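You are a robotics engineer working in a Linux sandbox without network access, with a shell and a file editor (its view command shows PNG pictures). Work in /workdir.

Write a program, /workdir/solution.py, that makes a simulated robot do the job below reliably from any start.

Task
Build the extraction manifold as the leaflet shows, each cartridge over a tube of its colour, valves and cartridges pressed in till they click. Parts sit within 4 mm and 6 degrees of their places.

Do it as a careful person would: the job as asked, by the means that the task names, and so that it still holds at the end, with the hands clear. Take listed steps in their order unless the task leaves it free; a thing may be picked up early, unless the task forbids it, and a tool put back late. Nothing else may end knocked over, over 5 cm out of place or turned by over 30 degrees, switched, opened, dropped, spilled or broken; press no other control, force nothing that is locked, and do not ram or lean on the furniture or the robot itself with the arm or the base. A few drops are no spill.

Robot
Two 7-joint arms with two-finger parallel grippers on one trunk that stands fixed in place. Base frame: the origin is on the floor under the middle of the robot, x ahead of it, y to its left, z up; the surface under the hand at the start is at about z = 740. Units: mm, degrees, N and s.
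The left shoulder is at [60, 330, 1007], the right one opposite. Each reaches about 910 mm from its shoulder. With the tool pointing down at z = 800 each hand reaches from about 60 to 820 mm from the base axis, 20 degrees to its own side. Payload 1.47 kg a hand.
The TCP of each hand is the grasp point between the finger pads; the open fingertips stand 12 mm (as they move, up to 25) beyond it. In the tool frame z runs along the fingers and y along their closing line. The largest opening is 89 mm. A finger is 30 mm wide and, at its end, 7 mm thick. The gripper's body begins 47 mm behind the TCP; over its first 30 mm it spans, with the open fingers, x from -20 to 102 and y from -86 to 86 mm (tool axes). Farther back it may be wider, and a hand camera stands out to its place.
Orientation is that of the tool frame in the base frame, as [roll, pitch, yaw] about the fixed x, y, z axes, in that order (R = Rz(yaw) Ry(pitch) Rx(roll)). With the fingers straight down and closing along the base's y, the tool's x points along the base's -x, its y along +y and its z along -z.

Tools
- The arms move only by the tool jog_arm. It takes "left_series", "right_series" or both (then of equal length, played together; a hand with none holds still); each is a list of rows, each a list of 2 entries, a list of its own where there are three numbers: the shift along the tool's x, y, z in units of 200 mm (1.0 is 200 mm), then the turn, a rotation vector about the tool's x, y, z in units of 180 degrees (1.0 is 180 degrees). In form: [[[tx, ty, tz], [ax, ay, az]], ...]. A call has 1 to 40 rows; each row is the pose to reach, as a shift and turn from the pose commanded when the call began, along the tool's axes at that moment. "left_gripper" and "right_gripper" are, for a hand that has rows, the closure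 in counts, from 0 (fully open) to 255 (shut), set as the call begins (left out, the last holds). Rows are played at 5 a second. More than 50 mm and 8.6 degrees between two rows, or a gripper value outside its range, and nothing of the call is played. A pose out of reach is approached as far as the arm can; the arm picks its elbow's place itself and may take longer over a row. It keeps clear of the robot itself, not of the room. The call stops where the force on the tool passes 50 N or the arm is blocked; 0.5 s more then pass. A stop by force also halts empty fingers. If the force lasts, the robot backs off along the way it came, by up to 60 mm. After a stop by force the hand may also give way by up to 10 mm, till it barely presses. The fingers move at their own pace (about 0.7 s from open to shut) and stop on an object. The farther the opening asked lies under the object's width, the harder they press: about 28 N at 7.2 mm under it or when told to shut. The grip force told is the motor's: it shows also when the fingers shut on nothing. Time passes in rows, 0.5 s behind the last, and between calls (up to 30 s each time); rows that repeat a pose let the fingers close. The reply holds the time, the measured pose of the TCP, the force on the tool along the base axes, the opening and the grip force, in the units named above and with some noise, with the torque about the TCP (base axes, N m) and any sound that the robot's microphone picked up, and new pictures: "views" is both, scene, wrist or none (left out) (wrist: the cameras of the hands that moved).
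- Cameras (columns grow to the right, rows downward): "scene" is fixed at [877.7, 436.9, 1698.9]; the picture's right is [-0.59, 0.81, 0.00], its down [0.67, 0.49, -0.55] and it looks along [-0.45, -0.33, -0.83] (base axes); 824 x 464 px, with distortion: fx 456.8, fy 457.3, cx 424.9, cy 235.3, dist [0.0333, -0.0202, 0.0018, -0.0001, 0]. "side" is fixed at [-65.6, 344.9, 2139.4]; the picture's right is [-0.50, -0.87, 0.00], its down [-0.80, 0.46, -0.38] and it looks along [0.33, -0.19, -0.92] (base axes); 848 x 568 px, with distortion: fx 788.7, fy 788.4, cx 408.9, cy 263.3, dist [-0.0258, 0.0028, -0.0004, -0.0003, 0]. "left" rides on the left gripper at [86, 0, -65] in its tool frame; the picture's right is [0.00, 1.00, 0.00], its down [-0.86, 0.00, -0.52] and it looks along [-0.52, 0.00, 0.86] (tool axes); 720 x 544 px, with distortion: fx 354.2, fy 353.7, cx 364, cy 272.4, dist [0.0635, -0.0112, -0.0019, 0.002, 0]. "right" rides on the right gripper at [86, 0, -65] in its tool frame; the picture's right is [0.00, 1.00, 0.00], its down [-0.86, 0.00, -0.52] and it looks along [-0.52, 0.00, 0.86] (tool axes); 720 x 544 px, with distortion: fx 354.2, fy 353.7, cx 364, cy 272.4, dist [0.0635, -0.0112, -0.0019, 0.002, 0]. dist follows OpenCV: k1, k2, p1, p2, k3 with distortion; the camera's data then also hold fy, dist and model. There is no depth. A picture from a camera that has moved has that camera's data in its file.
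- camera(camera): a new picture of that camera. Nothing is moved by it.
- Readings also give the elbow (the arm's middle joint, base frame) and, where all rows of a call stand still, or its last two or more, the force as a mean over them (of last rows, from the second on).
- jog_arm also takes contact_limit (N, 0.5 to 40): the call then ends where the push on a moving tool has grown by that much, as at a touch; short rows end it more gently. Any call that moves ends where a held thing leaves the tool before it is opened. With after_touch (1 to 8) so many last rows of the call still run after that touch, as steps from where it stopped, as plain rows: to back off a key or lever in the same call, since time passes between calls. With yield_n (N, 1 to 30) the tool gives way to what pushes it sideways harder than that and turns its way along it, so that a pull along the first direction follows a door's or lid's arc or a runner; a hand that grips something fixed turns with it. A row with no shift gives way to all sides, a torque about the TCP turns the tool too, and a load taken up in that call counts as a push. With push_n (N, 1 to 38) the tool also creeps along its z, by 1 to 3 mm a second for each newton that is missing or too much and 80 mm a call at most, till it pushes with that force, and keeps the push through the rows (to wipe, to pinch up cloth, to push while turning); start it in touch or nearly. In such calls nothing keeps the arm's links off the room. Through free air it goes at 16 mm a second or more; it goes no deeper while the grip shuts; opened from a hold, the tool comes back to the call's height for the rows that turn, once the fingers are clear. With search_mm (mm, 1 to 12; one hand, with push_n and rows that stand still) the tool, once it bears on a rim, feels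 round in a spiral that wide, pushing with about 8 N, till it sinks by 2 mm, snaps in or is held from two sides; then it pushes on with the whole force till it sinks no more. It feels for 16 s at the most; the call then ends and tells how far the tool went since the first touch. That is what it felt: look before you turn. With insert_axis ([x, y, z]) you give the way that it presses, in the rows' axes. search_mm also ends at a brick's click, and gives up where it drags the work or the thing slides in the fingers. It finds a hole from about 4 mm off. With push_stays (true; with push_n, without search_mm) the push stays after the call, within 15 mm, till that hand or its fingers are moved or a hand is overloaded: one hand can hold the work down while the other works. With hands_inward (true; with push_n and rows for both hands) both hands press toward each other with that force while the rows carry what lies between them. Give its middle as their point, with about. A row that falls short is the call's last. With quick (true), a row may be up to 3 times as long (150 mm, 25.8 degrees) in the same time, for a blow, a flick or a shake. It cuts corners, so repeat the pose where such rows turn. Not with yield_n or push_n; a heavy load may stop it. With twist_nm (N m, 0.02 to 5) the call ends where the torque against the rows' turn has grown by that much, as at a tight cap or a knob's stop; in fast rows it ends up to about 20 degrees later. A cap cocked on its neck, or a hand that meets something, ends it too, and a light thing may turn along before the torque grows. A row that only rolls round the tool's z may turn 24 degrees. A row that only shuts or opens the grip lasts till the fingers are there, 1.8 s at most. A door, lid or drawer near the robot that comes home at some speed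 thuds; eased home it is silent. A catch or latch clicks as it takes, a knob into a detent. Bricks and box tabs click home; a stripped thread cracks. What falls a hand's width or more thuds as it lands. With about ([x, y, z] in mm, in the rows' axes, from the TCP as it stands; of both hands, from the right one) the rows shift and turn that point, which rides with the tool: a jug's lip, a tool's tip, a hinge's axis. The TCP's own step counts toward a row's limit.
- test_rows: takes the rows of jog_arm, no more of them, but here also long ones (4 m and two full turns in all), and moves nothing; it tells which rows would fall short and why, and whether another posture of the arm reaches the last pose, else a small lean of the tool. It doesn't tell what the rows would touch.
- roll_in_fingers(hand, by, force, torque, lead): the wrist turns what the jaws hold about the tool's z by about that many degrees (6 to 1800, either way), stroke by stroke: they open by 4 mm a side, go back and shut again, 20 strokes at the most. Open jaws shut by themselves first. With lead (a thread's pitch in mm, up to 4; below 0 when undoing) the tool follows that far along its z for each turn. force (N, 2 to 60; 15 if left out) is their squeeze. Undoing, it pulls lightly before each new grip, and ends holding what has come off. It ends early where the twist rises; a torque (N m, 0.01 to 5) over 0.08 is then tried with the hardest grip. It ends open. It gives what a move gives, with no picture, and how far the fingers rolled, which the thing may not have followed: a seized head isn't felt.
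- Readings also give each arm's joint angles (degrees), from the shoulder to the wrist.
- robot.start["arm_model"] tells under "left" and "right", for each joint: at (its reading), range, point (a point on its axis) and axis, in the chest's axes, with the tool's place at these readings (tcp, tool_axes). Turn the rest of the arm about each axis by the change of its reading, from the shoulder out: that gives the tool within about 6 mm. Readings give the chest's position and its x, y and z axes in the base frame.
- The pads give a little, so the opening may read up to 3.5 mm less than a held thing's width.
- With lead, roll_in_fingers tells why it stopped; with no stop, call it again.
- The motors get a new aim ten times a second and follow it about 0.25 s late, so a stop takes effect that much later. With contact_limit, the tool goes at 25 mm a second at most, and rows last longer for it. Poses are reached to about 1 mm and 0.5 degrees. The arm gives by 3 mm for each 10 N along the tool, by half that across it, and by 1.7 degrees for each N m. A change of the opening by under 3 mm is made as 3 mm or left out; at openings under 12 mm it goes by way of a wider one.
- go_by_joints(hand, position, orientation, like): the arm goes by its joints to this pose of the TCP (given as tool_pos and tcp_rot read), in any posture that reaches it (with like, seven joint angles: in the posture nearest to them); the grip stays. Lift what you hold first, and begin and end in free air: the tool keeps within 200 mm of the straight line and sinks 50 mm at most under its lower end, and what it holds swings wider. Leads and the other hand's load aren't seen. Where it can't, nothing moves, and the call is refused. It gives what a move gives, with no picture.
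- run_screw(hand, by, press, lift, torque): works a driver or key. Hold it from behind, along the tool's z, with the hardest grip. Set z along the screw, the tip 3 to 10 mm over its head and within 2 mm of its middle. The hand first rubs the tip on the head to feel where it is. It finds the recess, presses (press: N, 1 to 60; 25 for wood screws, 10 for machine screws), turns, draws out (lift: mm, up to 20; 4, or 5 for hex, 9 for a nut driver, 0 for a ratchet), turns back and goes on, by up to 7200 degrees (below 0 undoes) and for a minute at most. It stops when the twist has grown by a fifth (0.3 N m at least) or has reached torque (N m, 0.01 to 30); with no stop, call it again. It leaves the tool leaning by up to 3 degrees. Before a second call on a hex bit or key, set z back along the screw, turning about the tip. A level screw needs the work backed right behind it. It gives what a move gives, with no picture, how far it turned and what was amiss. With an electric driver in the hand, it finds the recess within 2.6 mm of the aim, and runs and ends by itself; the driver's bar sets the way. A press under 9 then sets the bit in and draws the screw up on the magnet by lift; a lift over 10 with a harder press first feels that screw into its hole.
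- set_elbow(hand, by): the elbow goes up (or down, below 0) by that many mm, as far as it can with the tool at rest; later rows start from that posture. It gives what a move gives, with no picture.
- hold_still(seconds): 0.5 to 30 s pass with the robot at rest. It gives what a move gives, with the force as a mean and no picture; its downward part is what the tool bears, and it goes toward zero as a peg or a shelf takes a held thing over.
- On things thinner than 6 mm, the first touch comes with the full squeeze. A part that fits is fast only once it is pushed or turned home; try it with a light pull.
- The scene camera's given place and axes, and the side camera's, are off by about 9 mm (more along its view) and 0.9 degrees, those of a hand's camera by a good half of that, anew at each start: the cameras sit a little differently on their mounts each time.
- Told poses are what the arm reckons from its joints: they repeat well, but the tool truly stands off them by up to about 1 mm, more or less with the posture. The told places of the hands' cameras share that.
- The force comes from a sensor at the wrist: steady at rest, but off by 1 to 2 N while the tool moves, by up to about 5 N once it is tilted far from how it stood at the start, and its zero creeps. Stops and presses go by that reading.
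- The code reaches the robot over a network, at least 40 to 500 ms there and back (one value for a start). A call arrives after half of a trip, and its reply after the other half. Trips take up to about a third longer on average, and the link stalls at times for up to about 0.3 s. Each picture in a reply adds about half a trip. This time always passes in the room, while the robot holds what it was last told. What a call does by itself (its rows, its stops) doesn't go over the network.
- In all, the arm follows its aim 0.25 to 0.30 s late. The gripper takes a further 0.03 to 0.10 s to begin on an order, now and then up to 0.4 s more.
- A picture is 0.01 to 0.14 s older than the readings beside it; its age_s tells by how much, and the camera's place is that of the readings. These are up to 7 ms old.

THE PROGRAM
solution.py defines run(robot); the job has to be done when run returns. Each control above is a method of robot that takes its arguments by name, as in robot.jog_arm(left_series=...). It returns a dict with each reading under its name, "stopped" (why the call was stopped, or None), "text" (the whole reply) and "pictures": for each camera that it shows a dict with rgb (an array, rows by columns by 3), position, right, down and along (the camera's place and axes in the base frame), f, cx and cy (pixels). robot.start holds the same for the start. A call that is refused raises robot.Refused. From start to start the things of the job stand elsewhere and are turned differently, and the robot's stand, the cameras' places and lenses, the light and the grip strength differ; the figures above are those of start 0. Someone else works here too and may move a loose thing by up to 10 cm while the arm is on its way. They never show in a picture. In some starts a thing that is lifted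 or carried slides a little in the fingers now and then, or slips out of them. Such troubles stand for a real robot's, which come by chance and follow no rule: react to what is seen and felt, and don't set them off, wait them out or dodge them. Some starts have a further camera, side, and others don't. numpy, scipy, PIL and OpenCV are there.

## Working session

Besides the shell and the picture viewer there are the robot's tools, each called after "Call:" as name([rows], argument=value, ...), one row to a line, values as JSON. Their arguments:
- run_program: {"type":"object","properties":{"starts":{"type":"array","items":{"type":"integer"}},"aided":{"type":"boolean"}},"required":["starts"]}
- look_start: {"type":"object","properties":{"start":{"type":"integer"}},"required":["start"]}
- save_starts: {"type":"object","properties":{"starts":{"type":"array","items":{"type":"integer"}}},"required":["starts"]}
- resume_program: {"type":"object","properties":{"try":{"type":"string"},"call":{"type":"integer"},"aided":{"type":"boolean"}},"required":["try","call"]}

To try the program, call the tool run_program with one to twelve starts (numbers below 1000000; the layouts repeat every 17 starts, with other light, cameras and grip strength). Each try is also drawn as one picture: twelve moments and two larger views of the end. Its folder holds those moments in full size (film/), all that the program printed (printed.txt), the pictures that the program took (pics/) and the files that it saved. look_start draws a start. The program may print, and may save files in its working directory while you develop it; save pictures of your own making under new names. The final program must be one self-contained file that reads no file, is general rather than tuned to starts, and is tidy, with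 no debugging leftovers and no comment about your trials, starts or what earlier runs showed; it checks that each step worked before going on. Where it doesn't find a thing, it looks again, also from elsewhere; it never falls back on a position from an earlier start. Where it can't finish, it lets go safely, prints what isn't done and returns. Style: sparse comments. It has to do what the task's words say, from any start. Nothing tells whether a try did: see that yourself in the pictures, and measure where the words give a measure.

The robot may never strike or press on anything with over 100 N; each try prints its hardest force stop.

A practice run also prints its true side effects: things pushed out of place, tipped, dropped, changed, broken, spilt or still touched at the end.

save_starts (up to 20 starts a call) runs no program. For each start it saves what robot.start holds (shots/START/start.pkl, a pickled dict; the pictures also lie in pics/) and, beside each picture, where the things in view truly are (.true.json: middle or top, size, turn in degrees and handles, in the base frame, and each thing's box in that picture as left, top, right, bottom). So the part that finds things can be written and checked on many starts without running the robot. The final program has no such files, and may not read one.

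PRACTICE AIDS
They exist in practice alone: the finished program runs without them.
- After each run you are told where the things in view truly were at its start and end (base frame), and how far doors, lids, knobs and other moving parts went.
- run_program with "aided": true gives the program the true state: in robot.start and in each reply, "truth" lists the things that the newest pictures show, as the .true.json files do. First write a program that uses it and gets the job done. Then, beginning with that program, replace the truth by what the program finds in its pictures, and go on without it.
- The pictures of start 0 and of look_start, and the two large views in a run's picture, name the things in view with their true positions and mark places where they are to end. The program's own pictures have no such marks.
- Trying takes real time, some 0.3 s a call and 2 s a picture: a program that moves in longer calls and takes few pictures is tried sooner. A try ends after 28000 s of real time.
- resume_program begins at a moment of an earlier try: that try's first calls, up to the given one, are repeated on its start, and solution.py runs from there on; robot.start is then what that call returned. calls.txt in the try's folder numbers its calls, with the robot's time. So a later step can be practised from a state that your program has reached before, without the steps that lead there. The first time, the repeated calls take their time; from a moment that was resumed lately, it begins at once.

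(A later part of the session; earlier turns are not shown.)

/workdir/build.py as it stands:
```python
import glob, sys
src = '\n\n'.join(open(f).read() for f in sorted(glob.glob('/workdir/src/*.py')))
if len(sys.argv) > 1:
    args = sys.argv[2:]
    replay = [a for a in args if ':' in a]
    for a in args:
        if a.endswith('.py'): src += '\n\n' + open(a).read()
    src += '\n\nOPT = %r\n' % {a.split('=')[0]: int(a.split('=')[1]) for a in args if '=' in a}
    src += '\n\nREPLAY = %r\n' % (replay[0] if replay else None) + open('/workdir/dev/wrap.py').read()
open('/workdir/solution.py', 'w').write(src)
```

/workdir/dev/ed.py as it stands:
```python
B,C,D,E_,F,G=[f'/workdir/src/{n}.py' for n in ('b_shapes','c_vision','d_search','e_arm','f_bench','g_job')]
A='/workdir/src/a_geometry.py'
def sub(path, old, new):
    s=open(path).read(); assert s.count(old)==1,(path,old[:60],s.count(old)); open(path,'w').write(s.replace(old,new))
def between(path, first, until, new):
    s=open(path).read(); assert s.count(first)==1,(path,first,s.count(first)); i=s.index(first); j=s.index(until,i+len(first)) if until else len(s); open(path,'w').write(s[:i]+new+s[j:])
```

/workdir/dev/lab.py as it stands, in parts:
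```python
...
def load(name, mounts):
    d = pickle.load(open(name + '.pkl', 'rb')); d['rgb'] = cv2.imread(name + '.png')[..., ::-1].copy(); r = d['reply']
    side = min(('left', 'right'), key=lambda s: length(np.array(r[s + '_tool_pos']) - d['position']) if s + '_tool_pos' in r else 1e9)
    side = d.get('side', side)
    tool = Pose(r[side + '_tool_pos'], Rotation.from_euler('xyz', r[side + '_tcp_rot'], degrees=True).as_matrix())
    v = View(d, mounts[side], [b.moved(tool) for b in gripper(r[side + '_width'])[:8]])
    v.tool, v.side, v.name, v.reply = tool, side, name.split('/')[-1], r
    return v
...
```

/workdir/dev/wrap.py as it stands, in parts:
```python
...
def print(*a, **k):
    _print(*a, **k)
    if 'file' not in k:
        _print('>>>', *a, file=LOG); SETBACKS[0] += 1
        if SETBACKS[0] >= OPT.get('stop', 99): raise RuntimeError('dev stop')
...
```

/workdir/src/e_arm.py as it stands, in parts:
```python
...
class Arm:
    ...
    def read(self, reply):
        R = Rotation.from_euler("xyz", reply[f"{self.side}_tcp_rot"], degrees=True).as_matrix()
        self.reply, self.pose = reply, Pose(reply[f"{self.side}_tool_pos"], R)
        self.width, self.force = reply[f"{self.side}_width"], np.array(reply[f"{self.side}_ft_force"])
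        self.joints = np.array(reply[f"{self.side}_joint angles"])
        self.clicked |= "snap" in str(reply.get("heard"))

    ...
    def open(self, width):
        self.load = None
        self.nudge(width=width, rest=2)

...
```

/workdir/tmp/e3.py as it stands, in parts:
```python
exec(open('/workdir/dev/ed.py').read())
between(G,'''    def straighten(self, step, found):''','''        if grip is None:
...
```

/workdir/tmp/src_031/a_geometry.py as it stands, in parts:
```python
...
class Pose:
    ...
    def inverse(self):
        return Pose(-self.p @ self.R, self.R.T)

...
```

```bash
cd /workdir && grep -vE "survey>|>look|views_of|>bear" runs/035_start49/log.txt | sed -E 's/ +stops so far.*//; s/ ax \[[^]]*\] x \[[^]]*\]//' | cut -c1-150 | head -250 | tail -n +20 | grep -vE "straighten>(travel|rise|open)"
```

```text
1007 press_top>press>feel>jog l [562.5 208.7 919.2] F [ 0.2 -1.5  2.7] w 0.0  touch
  # press height -0.4 in True click True goal [562.1 209.2 917.6]
1015 audit>press_top>rise l [562.  209.5 942.2] F [ 0.3 -1.7  2.1] w 0.0
1016 audit>press_top>travel l [552.8 164.4 947.6] F [ 0.2 -1.4  2.1] w 0.0
1017 audit>press_top l [552.6 164.4 947.3] F [ 0.4 -1.5  2.3] w 0.0
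1018 audit>press_top>press>jog l [552.2 164.2 928.6] F [ 0.4 -1.2  2.1] w 0.0
1019 press_top>press>feel>jog l [552.6 164.2 920.4] F [ 0.5 -1.6  2.6] w 0.0  touch
  # press height -1.0 in True click True goal [552.3 164.2 917.6]
1033 audit>press_top>rise l [551.9 164.2 942.9] F [ 0.6 -1.4  1.6] w 0.0
1035 audit>straighten>jog l [503.1 220.3 929.3] F [ 0.8 -1.5  1.9] w 30.0
1036 audit>straighten>feel>jog l [506.1 220.1 909.6] F [ 0.7 -1.3  2. ] w 30.0
1037 audit>straighten>grip l [506.  220.1 909.4] F [ 0.6 -0.8  2.1] w 12.0
1038 audit>straighten>jog l [511.8 219.3 910.1] F [-0.5 -1.5  2.7] w 12.0
1039 audit>straighten>jog l [511.6 218.8 910.1] F [ 0.  -2.   2.1] w 12.0
  # find_again lid [538.  214.  857.9] yaw -101.3 TRUE err [ 0.   0.  -0.1] yaw -101.0 tilt 0 sup 0.98/349 moved [0.1 0.2 0. ]
  # measure_seated valve dz 0.4 lean 0.2 roll -0.1 yaw -101.3  err [0.2 0.2 0.9] yaw -102.0 tilt 0 sup 0.41/324
  # measure_seated valve dz 1.2 lean 0.9 roll -76.4 yaw -177.7  err [ 0.2 -0.1  1.6] yaw -177.0 tilt 1 sup 0.44/310
  # measure_seated valve dz 0.5 lean 0.6 roll -19.0 yaw -120.2  err [-0.5 -0.1  1.8] yaw -120.0 tilt 0 sup 0.41/310
  # measure_seated valve dz 0.3 lean 0.4 roll -0.3 yaw -101.6  err [0.  0.6 0.8] yaw -102.0 tilt 0 sup 0.42/356
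  # measure_seated valve dz 1.7 lean 3.2 roll 1.0 yaw -100.2  err [-0.1 -0.1  1.3] yaw -100.0 tilt 4 sup 0.72/354
  # measure_seated valve dz 0.5 lean 0.6 roll -179.9 yaw 78.8 valve [509.1 172.8 875.8] sup 0.01/328
1051 audit>straighten>jog l [562.2 207.3 929.6] F [ 0.9 -1.4  2.3] w 29.5
1052 audit>straighten>feel>jog l [563.2 207.9 912.4] F [ 0.3 -1.3  2.3] w 29.5  touch
1053 audit>straighten>grip l [563.2 207.9 912.7] F [ 0.6 -1.5  2.7] w 12.0
1054 audit>straighten>jog l [564.4 209.9 912.6] F [ 0.3 -2.   1.9] w 12.0
1055 audit>straighten>jog l [564.2 210.  912.6] F [-0.1 -1.5  2.8] w 12.0
1061 audit>straighten>jog l [552.1 164.1 928.8] F [ 0.7 -1.4  1.9] w 30.0
1062 audit>straighten>feel>jog l [552.  163.5 908.1] F [ 0.8 -1.6  2.2] w 30.0
1063 audit>straighten>grip l [552.1 163.8 908.5] F [ 0.9 -1.2  2.8] w 12.0
1064 audit>straighten>jog l [552.1 163.6 908.6] F [ 0.8 -1.7  2.5] w 12.0
1065 audit>straighten>jog l [552.8 164.1 908.6] F [-0.8 -1.8  3.9] w 12.0
  # find_again lid [538.3 213.6 857.9] yaw -101.0 TRUE err [-0.7  0.6 -0.1] yaw -101.0 tilt 0 sup 0.95/354 moved [ 0.3 -0.5  0. ]
  # measure_seated valve dz 0.4 lean 0.3 roll -0.1 yaw -101.2  err [-0.7  0.8  0.9] yaw -101.0 tilt 0 sup 0.40/319
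  # measure_seated valve dz 1.1 lean 1.2 roll -26.1 yaw -127.1  err [0.1 0.6 1.4] yaw -128.0 tilt 2 sup 0.40/319
  # measure_seated valve dz 0.4 lean 0.0 roll -0.9 yaw -102.0  err [-0.2  0.5  0.7] yaw -101.0 tilt 0 sup 0.40/318
  # measure_seated valve dz 0.3 lean 0.4 roll -0.5 yaw -101.5  err [-0.9  0.   0.8] yaw -101.0 tilt 0 sup 0.43/356
  # measure_seated valve dz 1.7 lean 2.3 roll 1.2 yaw -99.9  err [0.  0.3 1.3] yaw -100.0 tilt 3 sup 0.72/355
  # measure_seated valve dz 0.1 lean 1.6 roll -179.8 yaw 79.2 valve [509.9 172.4 875.4] sup 0.01/332
1077 audit>straighten>jog l [563.5 208.3 929.1] F [ 0.4 -1.5  2.2] w 30.4
1078 audit>straighten>feel>jog l [563.5 208.2 909.4] F [ 0.7 -1.4  2.1] w 30.4
1079 audit>straighten>grip l [563.4 208.  909.4] F [ 0.3 -2.1  2.1] w 12.0
1080 audit>straighten>jog l [564.7 208.4 909.3] F [-0.1 -2.1  2.3] w 11.5
1081 audit>straighten>jog l [565.1 207.6 909.2] F [ 0.5 -1.   2.1] w 11.5
  # find_again lid [539.2 213.2 857.7] yaw -101.0 TRUE err [ 0.2  0.2 -0.3] yaw -101.0 tilt 0 sup 0.96/348 moved [ 0.9 -0.4 -0.2]
  # measure_seated valve dz 0.7 lean 0.1 roll 0.1 yaw -100.9  err [0.1 0.5 0.9] yaw -101.0 tilt 0 sup 0.41/316
  # measure_seated valve dz 1.1 lean 1.0 roll -1.4 yaw -102.4  err [-0.5 -0.1  1.4] yaw -101.0 tilt 1 sup 0.37/309
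  # measure_seated valve dz 0.5 lean 0.0 roll -0.8 yaw -101.8  err [-0.3  0.2  0.7] yaw -101.0 tilt 0 sup 0.41/317
  # measure_seated valve dz 0.5 lean 0.4 roll -0.3 yaw -101.3  err [-0.  -0.3  0.8] yaw -101.0 tilt 0 sup 0.42/356
  # measure_seated valve dz 1.9 lean 2.1 roll 1.1 yaw -99.9  err [-0.2 -0.1  1.2] yaw -100.0 tilt 2 sup 0.73/354
  # measure_seated valve dz 0.6 lean 0.8 roll 179.4 yaw 78.4 valve [510.5 171.8 875.7] sup 0.01/321
  # find_again lid [538.9 213.4 858. ] yaw -101.1 TRUE err [-0.1  0.4  0. ] yaw -101.0 tilt 0 sup 0.87/428 moved [-0.3  0.2  0.3]
  # survey valve stand[385, -39]0.93 stand[604, -39]0.95 stand[494, -39]0.80 leaflet[767, 177]0.84 blue cartridge[387, -228]0.94 valve[691, -280]0.91 
  # state 1110
  # grasp_for valve right final True open 34 yaw -180 lean 0 room 10.0
  # grasp_for valve right final True open 34 yaw -180 lean 0 room 10.0
  # inspect_rod valve [ 688.  -296.9  746.5] TRUE err [1.  2.1 1.5] yaw 161.0 tilt 90 sup 0.94/198
  # grasp_for valve right final True open 34 yaw -180 lean 0 room 10.0
1115 fetch>pick>travel r [ 684.3 -308.4  909.1] F [-0.9 -0.4  0.5] w 88.3
1116 fetch>pick>jog r [ 683.3 -308.7  876.3] F [-0.9 -0.4  0.5] w 34.4
1117 pick>descend>feel>jog r [ 684.  -309.3  791.4] F [-0.8 -0.2  0.6] w 34.4
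1118 pick>descend>feel>jog r [ 684.  -309.1  766.8] F [-1.  -0.2  0.8] w 34.4
1119 fetch>pick>grip r [ 684.3 -309.   768.8] F [-1.7 -0.6  4.5] w 15.1
1120 fetch>pick>rise r [ 683.6 -309.1  908.4] F [-0.7 -0.4  0.6] w 15.1
1121 fetch>hand_over>travel r [ 524.2 -309.8  940.3] F [-0.6  0.5 -0.2] w 15.1
1122 fetch>hand_over>travel l [ 520.2 -234.9  985.6] F [-0.2 -1.6  2.8] w 88.8
1124 fetch>hand_over>travel l [ 520.6 -234.6  986.2] F [-0.1 -1.8  2.5] w 88.8
  # measure_offered valve [ 525.6 -285.5  933.4] TRUE err [-0.4  0.5  1.4] yaw 125.0 tilt 45 sup 0.83/150 shift [ 0.8 -1.8  0.4] roll -118 tilt [-0.4 
1126 fetch>hand_over>travel l [ 522.2 -232.2  990.3] F [ 0.1 -1.6  2.8] w 88.8
1127 fetch>hand_over>jog l [ 522.2 -248.1  973.5] F [ 0.3 -1.7  2.9] w 35.5
1128 fetch>hand_over>feel>jog l [ 521.8 -263.3  957.8] F [ 0.  -1.5  2.5] w 35.5
1129 fetch>hand_over>grip l [ 521.9 -263.4  957.8] F [ 0.4 -1.8  2.5] w 12.0
1130 fetch>hand_over>open r [ 524.5 -309.9  940.4] F [-0.5  0.4  0. ] w 38.9
1131 fetch>hand_over r [ 524.4 -359.4  989.2] F [-0.9  0.5  0.3] w 38.9
1132 fetch>hand_over l [ 521.4 -235.4  986.4] F [ 0.2 -1.5  2.6] w 0.0   heard: thud
>>> Setback: the valve slipped out of the left hand
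1133 recover>open l [ 521.4 -235.3  986.4] F [ 0.3 -1.5  2.5] w 30.0
1134 recover>open r [ 524.2 -359.9  989.1] F [-0.5  0.4  0.1] w 44.9
1135 recover r [ 523.8 -401.9 1031.3] F [-0.5  0.5 -0.1] w 44.9
1136 recover l [ 521.1 -193.6 1029.1] F [ 0.2 -1.9  3.5] w 30.0
  # find_again lid [538.8 213.7 858.4] yaw -101.1 TRUE err [-0.2  0.7  0.4] yaw -101.0 tilt 0 sup 0.86/488 moved [-0.1  0.4  0.3]
  # survey valve stand[384, -39]0.95 stand[604, -39]0.94 stand[494, -39]0.84 leaflet[767, 176]0.77 blue cartridge[387, -228]0.94 red cartridge[341, 10
  # grasp_for valve right final True open 34 yaw -180 lean 0 room 10.0
  # grasp_for valve right final True open 34 yaw -180 lean 0 room 10.0
  # inspect_rod valve [ 304.2 -362.5  745.8] TRUE err [0.2 0.5 0.8] yaw -84.0 tilt 90 sup 0.94/200
  # grasp_for valve right final True open 34 yaw -180 lean 0 room 10.0
1159 fetch>pick>travel r [ 316.9 -361.6  908.5] F [-1.1 -0.4  0.5] w 88.3
1160 fetch>pick>jog r [ 316.  -360.2  877. ] F [-1.  -0.3  0.8] w 34.0
1161 pick>descend>feel>jog r [ 316.6 -361.7  791.4] F [-0.6 -0.4  0.3] w 34.0
1162 pick>descend>feel>jog r [ 316.7 -361.   766.3] F [-1.  -0.3  0.5] w 34.0
1163 fetch>pick>grip r [ 316.8 -361.   766.5] F [-0.9 -0.3  0.8] w 18.0
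1164 fetch>pick>rise r [ 316.2 -360.   909.5] F [-0.9 -0.5  0.5] w 18.0
1165 fetch>hand_over>travel r [ 524.9 -310.6  939.7] F [-0.8  0.5  0. ] w 18.0
1166 fetch>hand_over>travel l [ 522.9 -235.1  986.3] F [-0.1 -1.5  2.6] w 88.3
1168 fetch>hand_over>travel l [ 522.5 -236.3  986.5] F [-0.3 -1.5  2.4] w 88.3
  # measure_offered valve [ 524.2 -286.7  934.4] TRUE err [0.2 0.3 1.4] yaw 118.0 tilt 45 sup 0.82/163 shift [ 0.4  0.9 -0.3] roll -109 tilt [-0.8 -0.
1170 fetch>hand_over>travel l [ 521.2 -233.6  991.4] F [-0.4 -1.4  2.2] w 88.3
1171 fetch>hand_over>jog l [ 520.5 -249.2  974.4] F [-0.3 -1.6  2.6] w 35.5
1172 fetch>hand_over>feel>jog l [ 521.2 -264.7  958.9] F [-0.3 -1.7  2.3] w 35.5
1173 fetch>hand_over>grip l [ 520.9 -264.4  958.4] F [-0.8 -1.1  2.3] w 12.0
1174 fetch>hand_over>open r [ 524.4 -310.4  940. ] F [-0.6  0.7 -0.2] w 41.5
1175 fetch>hand_over r [ 523.7 -359.7  989.9] F [-0.7  0.6  0. ] w 41.5
1176 fetch>hand_over l [ 521.2 -236.9  987.1] F [-0.2 -1.4  2.5] w 12.0
1177 fetch>hand_over>park>travel r [ 329.8 -540.3 1089.8] F [-0.9 -0.1  0.7] w 42.0
1178 plug_in>gauge>travel REFUSED it found no way there; nothing moved
1179 plug_in>gauge>travel>glide l [629.8  73.1 948.8] F [ 0.2 -1.7  2.2] w 12.0
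1180 plug_in>gauge>travel>glide l [584.8 390.6 933.9] F [ 0.1 -0.8  1.3] w 12.0
1181 plug_in>gauge>travel l [584.3 388.3 935.2] F [-0.1 -1.   1.5] w 12.0
1182 plug_in>gauge>jog l [584.7 389.2 815. ] F [ 0.2 -1.3  1.8] w 12.0
1183 plug_in>gauge>feel>jog l [583.9 389.9 791.4] F [ 0.1 -1.1  2.2] w 12.0  touch
1184 plug_in>gauge l [584.1 390.3 816. ] F [ 0.2 -1.1  1.5] w 12.0
  # measure_held valve [581.8 390.8 781.9] TRUE err [ 0.8 -0.2 -0.1] yaw -99.0 tilt 0 sup 0.81/81 tipshift [-0.8 -0.6 -0. ] roll 18.4 tilt [-0.5  0. ]
1186 line_up>aim>travel>rise l [584.2 390.5 935.8] F [ 0.  -0.9  1.4] w 12.0
1187 plug_in>line_up>aim>travel l [583.8 390.2 975.8] F [ 0.  -1.3  1.6] w 12.0
1188 plug_in>line_up>aim>travel l [505.  172.8 976.4] F [ 0.2 -1.4  1.9] w 12.0
1189 plug_in>line_up>aim>travel l [505.5 173.5 946.8] F [ 0.1 -1.4  1.6] w 12.0
  # find_again lid [538.1 212.8 859.5] yaw -101.1 TRUE err [-0.9 -0.2  1.5] yaw -101.0 tilt 0 sup 0.95/105 moved [-0.7 -0.9  1.1]
  # measure_slide 0.21 yaw -101.0 tilt 0 sup 0.00/0.0
1191 plug_in>press>jog l [504.5 173.  921.8] F [ 0.1 -1.2  1.6] w 12.0
1192 plug_in>press>feel>jog l [506.  172.3 915.1] F [ 0.2 -1.1  1.4] w 12.0  touch
  # press height -2.3 in True click True goal [505.1 172.9 910.7]
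1202 plug_in>let_go>open l [505.1 173.1 908.4] F [ 0.2 -1.1  1.4] w 18.8
1203 plug_in>let_go>rise l [505.5 173.3 945.7] F [ 0.1 -1.1  1.4] w 18.8
  # put ====================valve [502.3 173.5 876.9] TRUE err [ 0.3 -0.5  1.9] yaw -96.0 tilt 2 sup 0.00/0.0
  # state 1203
  # find_again lid [538.1 213.5 857.9] yaw -101.7 TRUE err [ 0.1  0.5 -0.1] yaw -102.0 tilt 0 sup 0.94/350 moved [ 0.1  0.7 -1.6]
  # measure_seated valve dz 0.7 lean 1.6 roll -3.5 yaw -104.7  err [-0.6  0.1  1. ] yaw -102.0 tilt 0 sup 0.41/331
  # measure_seated valve dz 1.1 lean 0.8 roll -1.4 yaw -102.6  err [0.2 0.2 1.4] yaw -102.0 tilt 1 sup 0.35/315
  # measure_seated valve dz 0.3 lean 2.2 roll 3.1 yaw -98.1  err [-0.1  0.9  0.7] yaw -102.0 tilt 0 sup 0.41/320
  # measure_seated valve dz 0.5 lean 2.2 roll -4.2 yaw -105.4  err [-0.6 -0.3  0.9] yaw -102.0 tilt 0 sup 0.39/356
  # measure_seated valve dz 1.8 lean 1.1 roll 0.3 yaw -100.9  err [-0.4  0.3  1.3] yaw -101.0 tilt 2 sup 0.71/358
  # measure_seated valve dz 0.5 lean 2.9 roll 7.1 yaw -94.1  err [-0.7 -0.   0.8] yaw -96.0 tilt 2 sup 0.48/357
1213 audit>straighten>jog l [523.4 264.6 929. ] F [ 0.2 -1.2  1.1] w 29.5
1214 audit>straighten>feel>jog l [524.5 264.6 909. ] F [-0.2 -1.   1.5] w 29.5
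1215 audit>straighten>grip l [524.4 264.7 908.7] F [-0.2 -0.9  1.4] w 12.0
1216 audit>straighten>jog l [525.  262.3 908.6] F [-0.5 -0.4  1.2] w 12.0
1217 audit>straighten>jog l [525.  262.2 908.6] F [-0.1 -1.1  1.4] w 12.0
1221 audit>straighten>jog l [502.8 171.8 929.3] F [ 0.4 -1.2  1.1] w 30.0
1222 audit>straighten>feel>jog l [503.2 172.5 908.5] F [ 0.3 -1.1  1.6] w 30.0
1223 audit>straighten>grip l [503.3 172.5 908.7] F [ 0.7 -1.2  2. ] w 12.4
1224 audit>straighten>jog l [505.4 174.3 908.7] F [-0.2 -2.7  1.4] w 12.0
1225 audit>straighten>jog l [504.9 173.9 908.7] F [ 0.  -3.6  1.4] w 12.0
  # find_again lid [538.9 213.6 858. ] yaw -101.5 TRUE err [-0.1  0.6 -0. ] yaw -102.0 tilt 0 sup 0.94/358 moved [0.8 0.1 0.1]
  # measure_seated valve dz 1.3 lean 2.5 roll -8.4 yaw -109.0  err [-1.  -0.4  1.7] yaw -102.0 tilt 0 sup 0.39/318
  # measure_seated valve dz 1.1 lean 1.0 roll -0.0 yaw -100.7  err [-0.   0.3  1.5] yaw -102.0 tilt 1 sup 0.38/308
  # measure_seated valve dz 0.5 lean 5.4 roll 9.4 yaw -91.2  err [-0.3  1.3  0.9] yaw -102.0 tilt 0 sup 0.36/307
  # measure_seated valve dz 0.8 lean 3.5 roll -4.7 yaw -105.4  err [-0.8 -0.5  1.2] yaw -99.0 tilt 2 sup 0.36/356
  # measure_seated valve dz 1.9 lean 0.7 roll -0.9 yaw -101.5  err [-0.6  0.2  1.5] yaw -101.0 tilt 1 sup 0.72/358
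  # measure_seated valve dz 0.5 lean 0.4 roll 3.8 yaw -96.9  err [0.  0.5 1. ] yaw -103.0 tilt 3 sup 0.46/354
1237 audit>straighten>jog l [571.7 256.  930.2] F [ 0.1 -1.2  1.1] w 30.4
1238 audit>straighten>feel>jog l [571.4 253.7 908.8] F [ 0.1 -0.9  1.4] w 30.4
1239 audit>straighten>grip l [571.6 253.7 909.1] F [ 0.3 -0.9  1.7] w 12.4
1240 audit>straighten>jog l [571.2 251.7 909.1] F [ 0.2 -0.2  1.3] w 12.0
1241 audit>straighten>jog l [571.9 250.9 909.1] F [0.4 0.  1.5] w 12.0
1245 audit>straighten>jog l [553.9 160.5 929.4] F [ 0.3 -1.1  1.2] w 30.0
1246 audit>straighten>feel>jog l [553.8 161.4 907.7] F [ 0.  -0.9  1.4] w 30.0
1247 audit>straighten>grip l [553.8 161.3 907.8] F [ 0.1 -1.3  1.3] w 12.4
1248 audit>straighten>jog l [552.6 164.6 907.9] F [ 1.  -4.4  1.3] w 12.0
1249 audit>straighten>jog l [552.6 165.1 907.9] F [ 0.2 -5.5  1.2] w 12.0
1253 audit>straighten>jog l [524.8 264.7 929.2] F [ 0.2 -1.1  1. ] w 30.0
1254 audit>straighten>feel>jog l [524.4 263.9 908.8] F [ 0.3 -1.1  1.4] w 30.0
1255 audit>straighten>grip l [524.3 264.  908.7] F [ 0.5 -0.9  1.2] w 12.4
1256 audit>straighten>jog l [524.4 260.5 909. ] F [ 0.1 -0.2  1.5] w 12.0
1257 audit>straighten>jog l [524.7 260.7 909. ] F [ 0.7 -0.4  1.4] w 12.0
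1261 audit>straighten>jog l [507.1 174.  928.5] F [ 0.3 -1.2  1.1] w 30.0
1262 audit>straighten>feel>jog l [506.7 174.5 909.1] F [ 0.4 -1.1  1.5] w 30.0
1263 audit>straighten>grip l [506.7 174.3 908.8] F [ 0.2 -1.6  1.4] w 12.4
1264 audit>straighten>jog l [506.2 175.  908.8] F [ 0.7 -2.6  1.2] w 12.4
1265 audit>straighten>jog l [505.8 175.4 908.9] F [ 1.1 -3.7  1.3] w 12.4
  # find_again lid [538.1 213.8 858. ] yaw -101.5 TRUE err [ 0.1 -0.2 -0. ] yaw -102.0 tilt 0 sup 0.89/385 moved [-0.8  0.2  0. ]
  # measure_seated valve dz 1.2 lean 3.9 roll -24.2 yaw -124.0  err [-1.8 -3.   1.5] yaw -97.0 tilt 2 sup 0.17/339
  # measure_seated valve dz 1.1 lean 0.0 roll -0.0 yaw -99.8  err [-0.1  0.9  1.5] yaw -102.0 tilt 0 sup 0.37/316
  # measure_seated valve dz 0.5 lean 2.3 roll 27.1 yaw -72.7  err [-0.1  5.3  1. ] yaw -110.0 tilt 2 sup 0.27/323
  # measure_seated valve dz -2.7 lean 1.6 roll -12.5 yaw -112.2  err [ 0.  -3.9 -2.2] yaw -95.0 tilt 3 sup 0.12/280
  # measure_seated valve dz 2.1 lean 0.0 roll -4.0 yaw -103.8  err [-0.5  0.2  1.7] yaw -101.0 tilt 1 sup 0.63/357
  # measure_seated valve dz 0.6 lean 4.1 roll 5.8 yaw -94.0  err [0.1 2.  1.1] yaw -107.0 tilt 3 sup 0.39/357
1277 audit>straighten>jog l [553.8 173.1 928.3] F [ 0.4 -1.3  1.4] w 29.5
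1278 audit>straighten>feel>jog l [552.8 172.2 908.6] F [ 0.3 -1.3  1.5] w 29.5
1279 audit>straighten>grip l [553.6 169.3 909.9] F [ 2.3 -4.9  1.7] w 11.5
1280 audit>straighten>jog l [551.6 166.6 910.4] F [ 5.  -6.   1.4] w 11.5
1281 audit>straighten>jog l [550.2 166.5 911. ] F [ 6.2 -8.   1.2] w 11.5
1285 audit>straighten>jog l [512.5 220.  930.9] F [ 0.  -0.9  1.8] w 29.5
1286 audit>straighten>feel>jog l [511.9 219.3 910.3] F [ 0.4 -1.2  1.6] w 29.5
1287 audit>straighten>grip l [511.8 219.4 910.4] F [ 0.3 -0.8  1.8] w 12.0
1288 audit>straighten>jog l [512.2 218.3 910.2] F [ 0.1 -1.2  1.3] w 12.0
1289 audit>straighten>jog l [512.3 218.1 910.2] F [ 0.5 -1.2  1.3] w 12.0
1293 audit>straighten>jog l [505.3 172.9 929.2] F [ 0.1 -1.1  1.5] w 30.0
1294 audit>straighten>feel>jog l [505.4 173.9 908.5] F [ 0.6 -0.9  1.3] w 30.0
1295 audit>straighten>grip l [505.4 173.3 908.9] F [ 0.8 -3.8  1.8] w 12.4
1296 audit>straighten>jog l [505.4 176.2 908.9] F [ 1.1 -6.   1.4] w 12.0
1297 audit>straighten>jog l [505.2 176.3 908.9] F [ 1.8 -7.6  1.6] w 12.0
```

```bash
cd /workdir && python3 - <<'E'
import pickle,glob,numpy as np
for f in ['runs/031_start49/state235.pkl','runs/031_start49/state725.pkl','runs/032_start49/state831.pkl','runs/033_start49/state986.pkl']+sorted(glob.glob('runs/035_start49/state1*.pkl')):
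    st=pickle.load(open(f,'rb')); R=[R for n,p,R,c in st['built'] if n=='lid'][0]; print(f,np.abs(R@R.T-np.eye(3)).max())
E
cat > tmp/e4.py <<'E'
exec(open('/workdir/dev/ed.py').read())
sub(A,'''        return Pose(-self.p @ self.R, self.R.T)''','''        R = np.linalg.inv(self.R)
        return Pose(-R @ self.p, R)''')
E
python3 tmp/e4.py
```

```text
runs/031_start49/state235.pkl 1.3322676295501878e-14
runs/031_start49/state725.pkl 2.1315143095002043e-08
runs/032_start49/state831.pkl 5.755115682903877e-07
runs/033_start49/state986.pkl 1.553395107622979e-05
runs/035_start49/state1110.pkl 0.003765975328949289
runs/035_start49/state1203.pkl 0.033370916993127775
runs/035_start49/state1396.pkl 0.9996688235909719
```

```bash
cd /workdir && python3 build.py dev stop=12 && rm -rf tmp/src_036 && cp -r src tmp/src_036 && df -h /workdir | tail -1 && du -sh runs
```

```text
/dev/vda        252G  4.7G   77G   6% /
2.9G	runs
```

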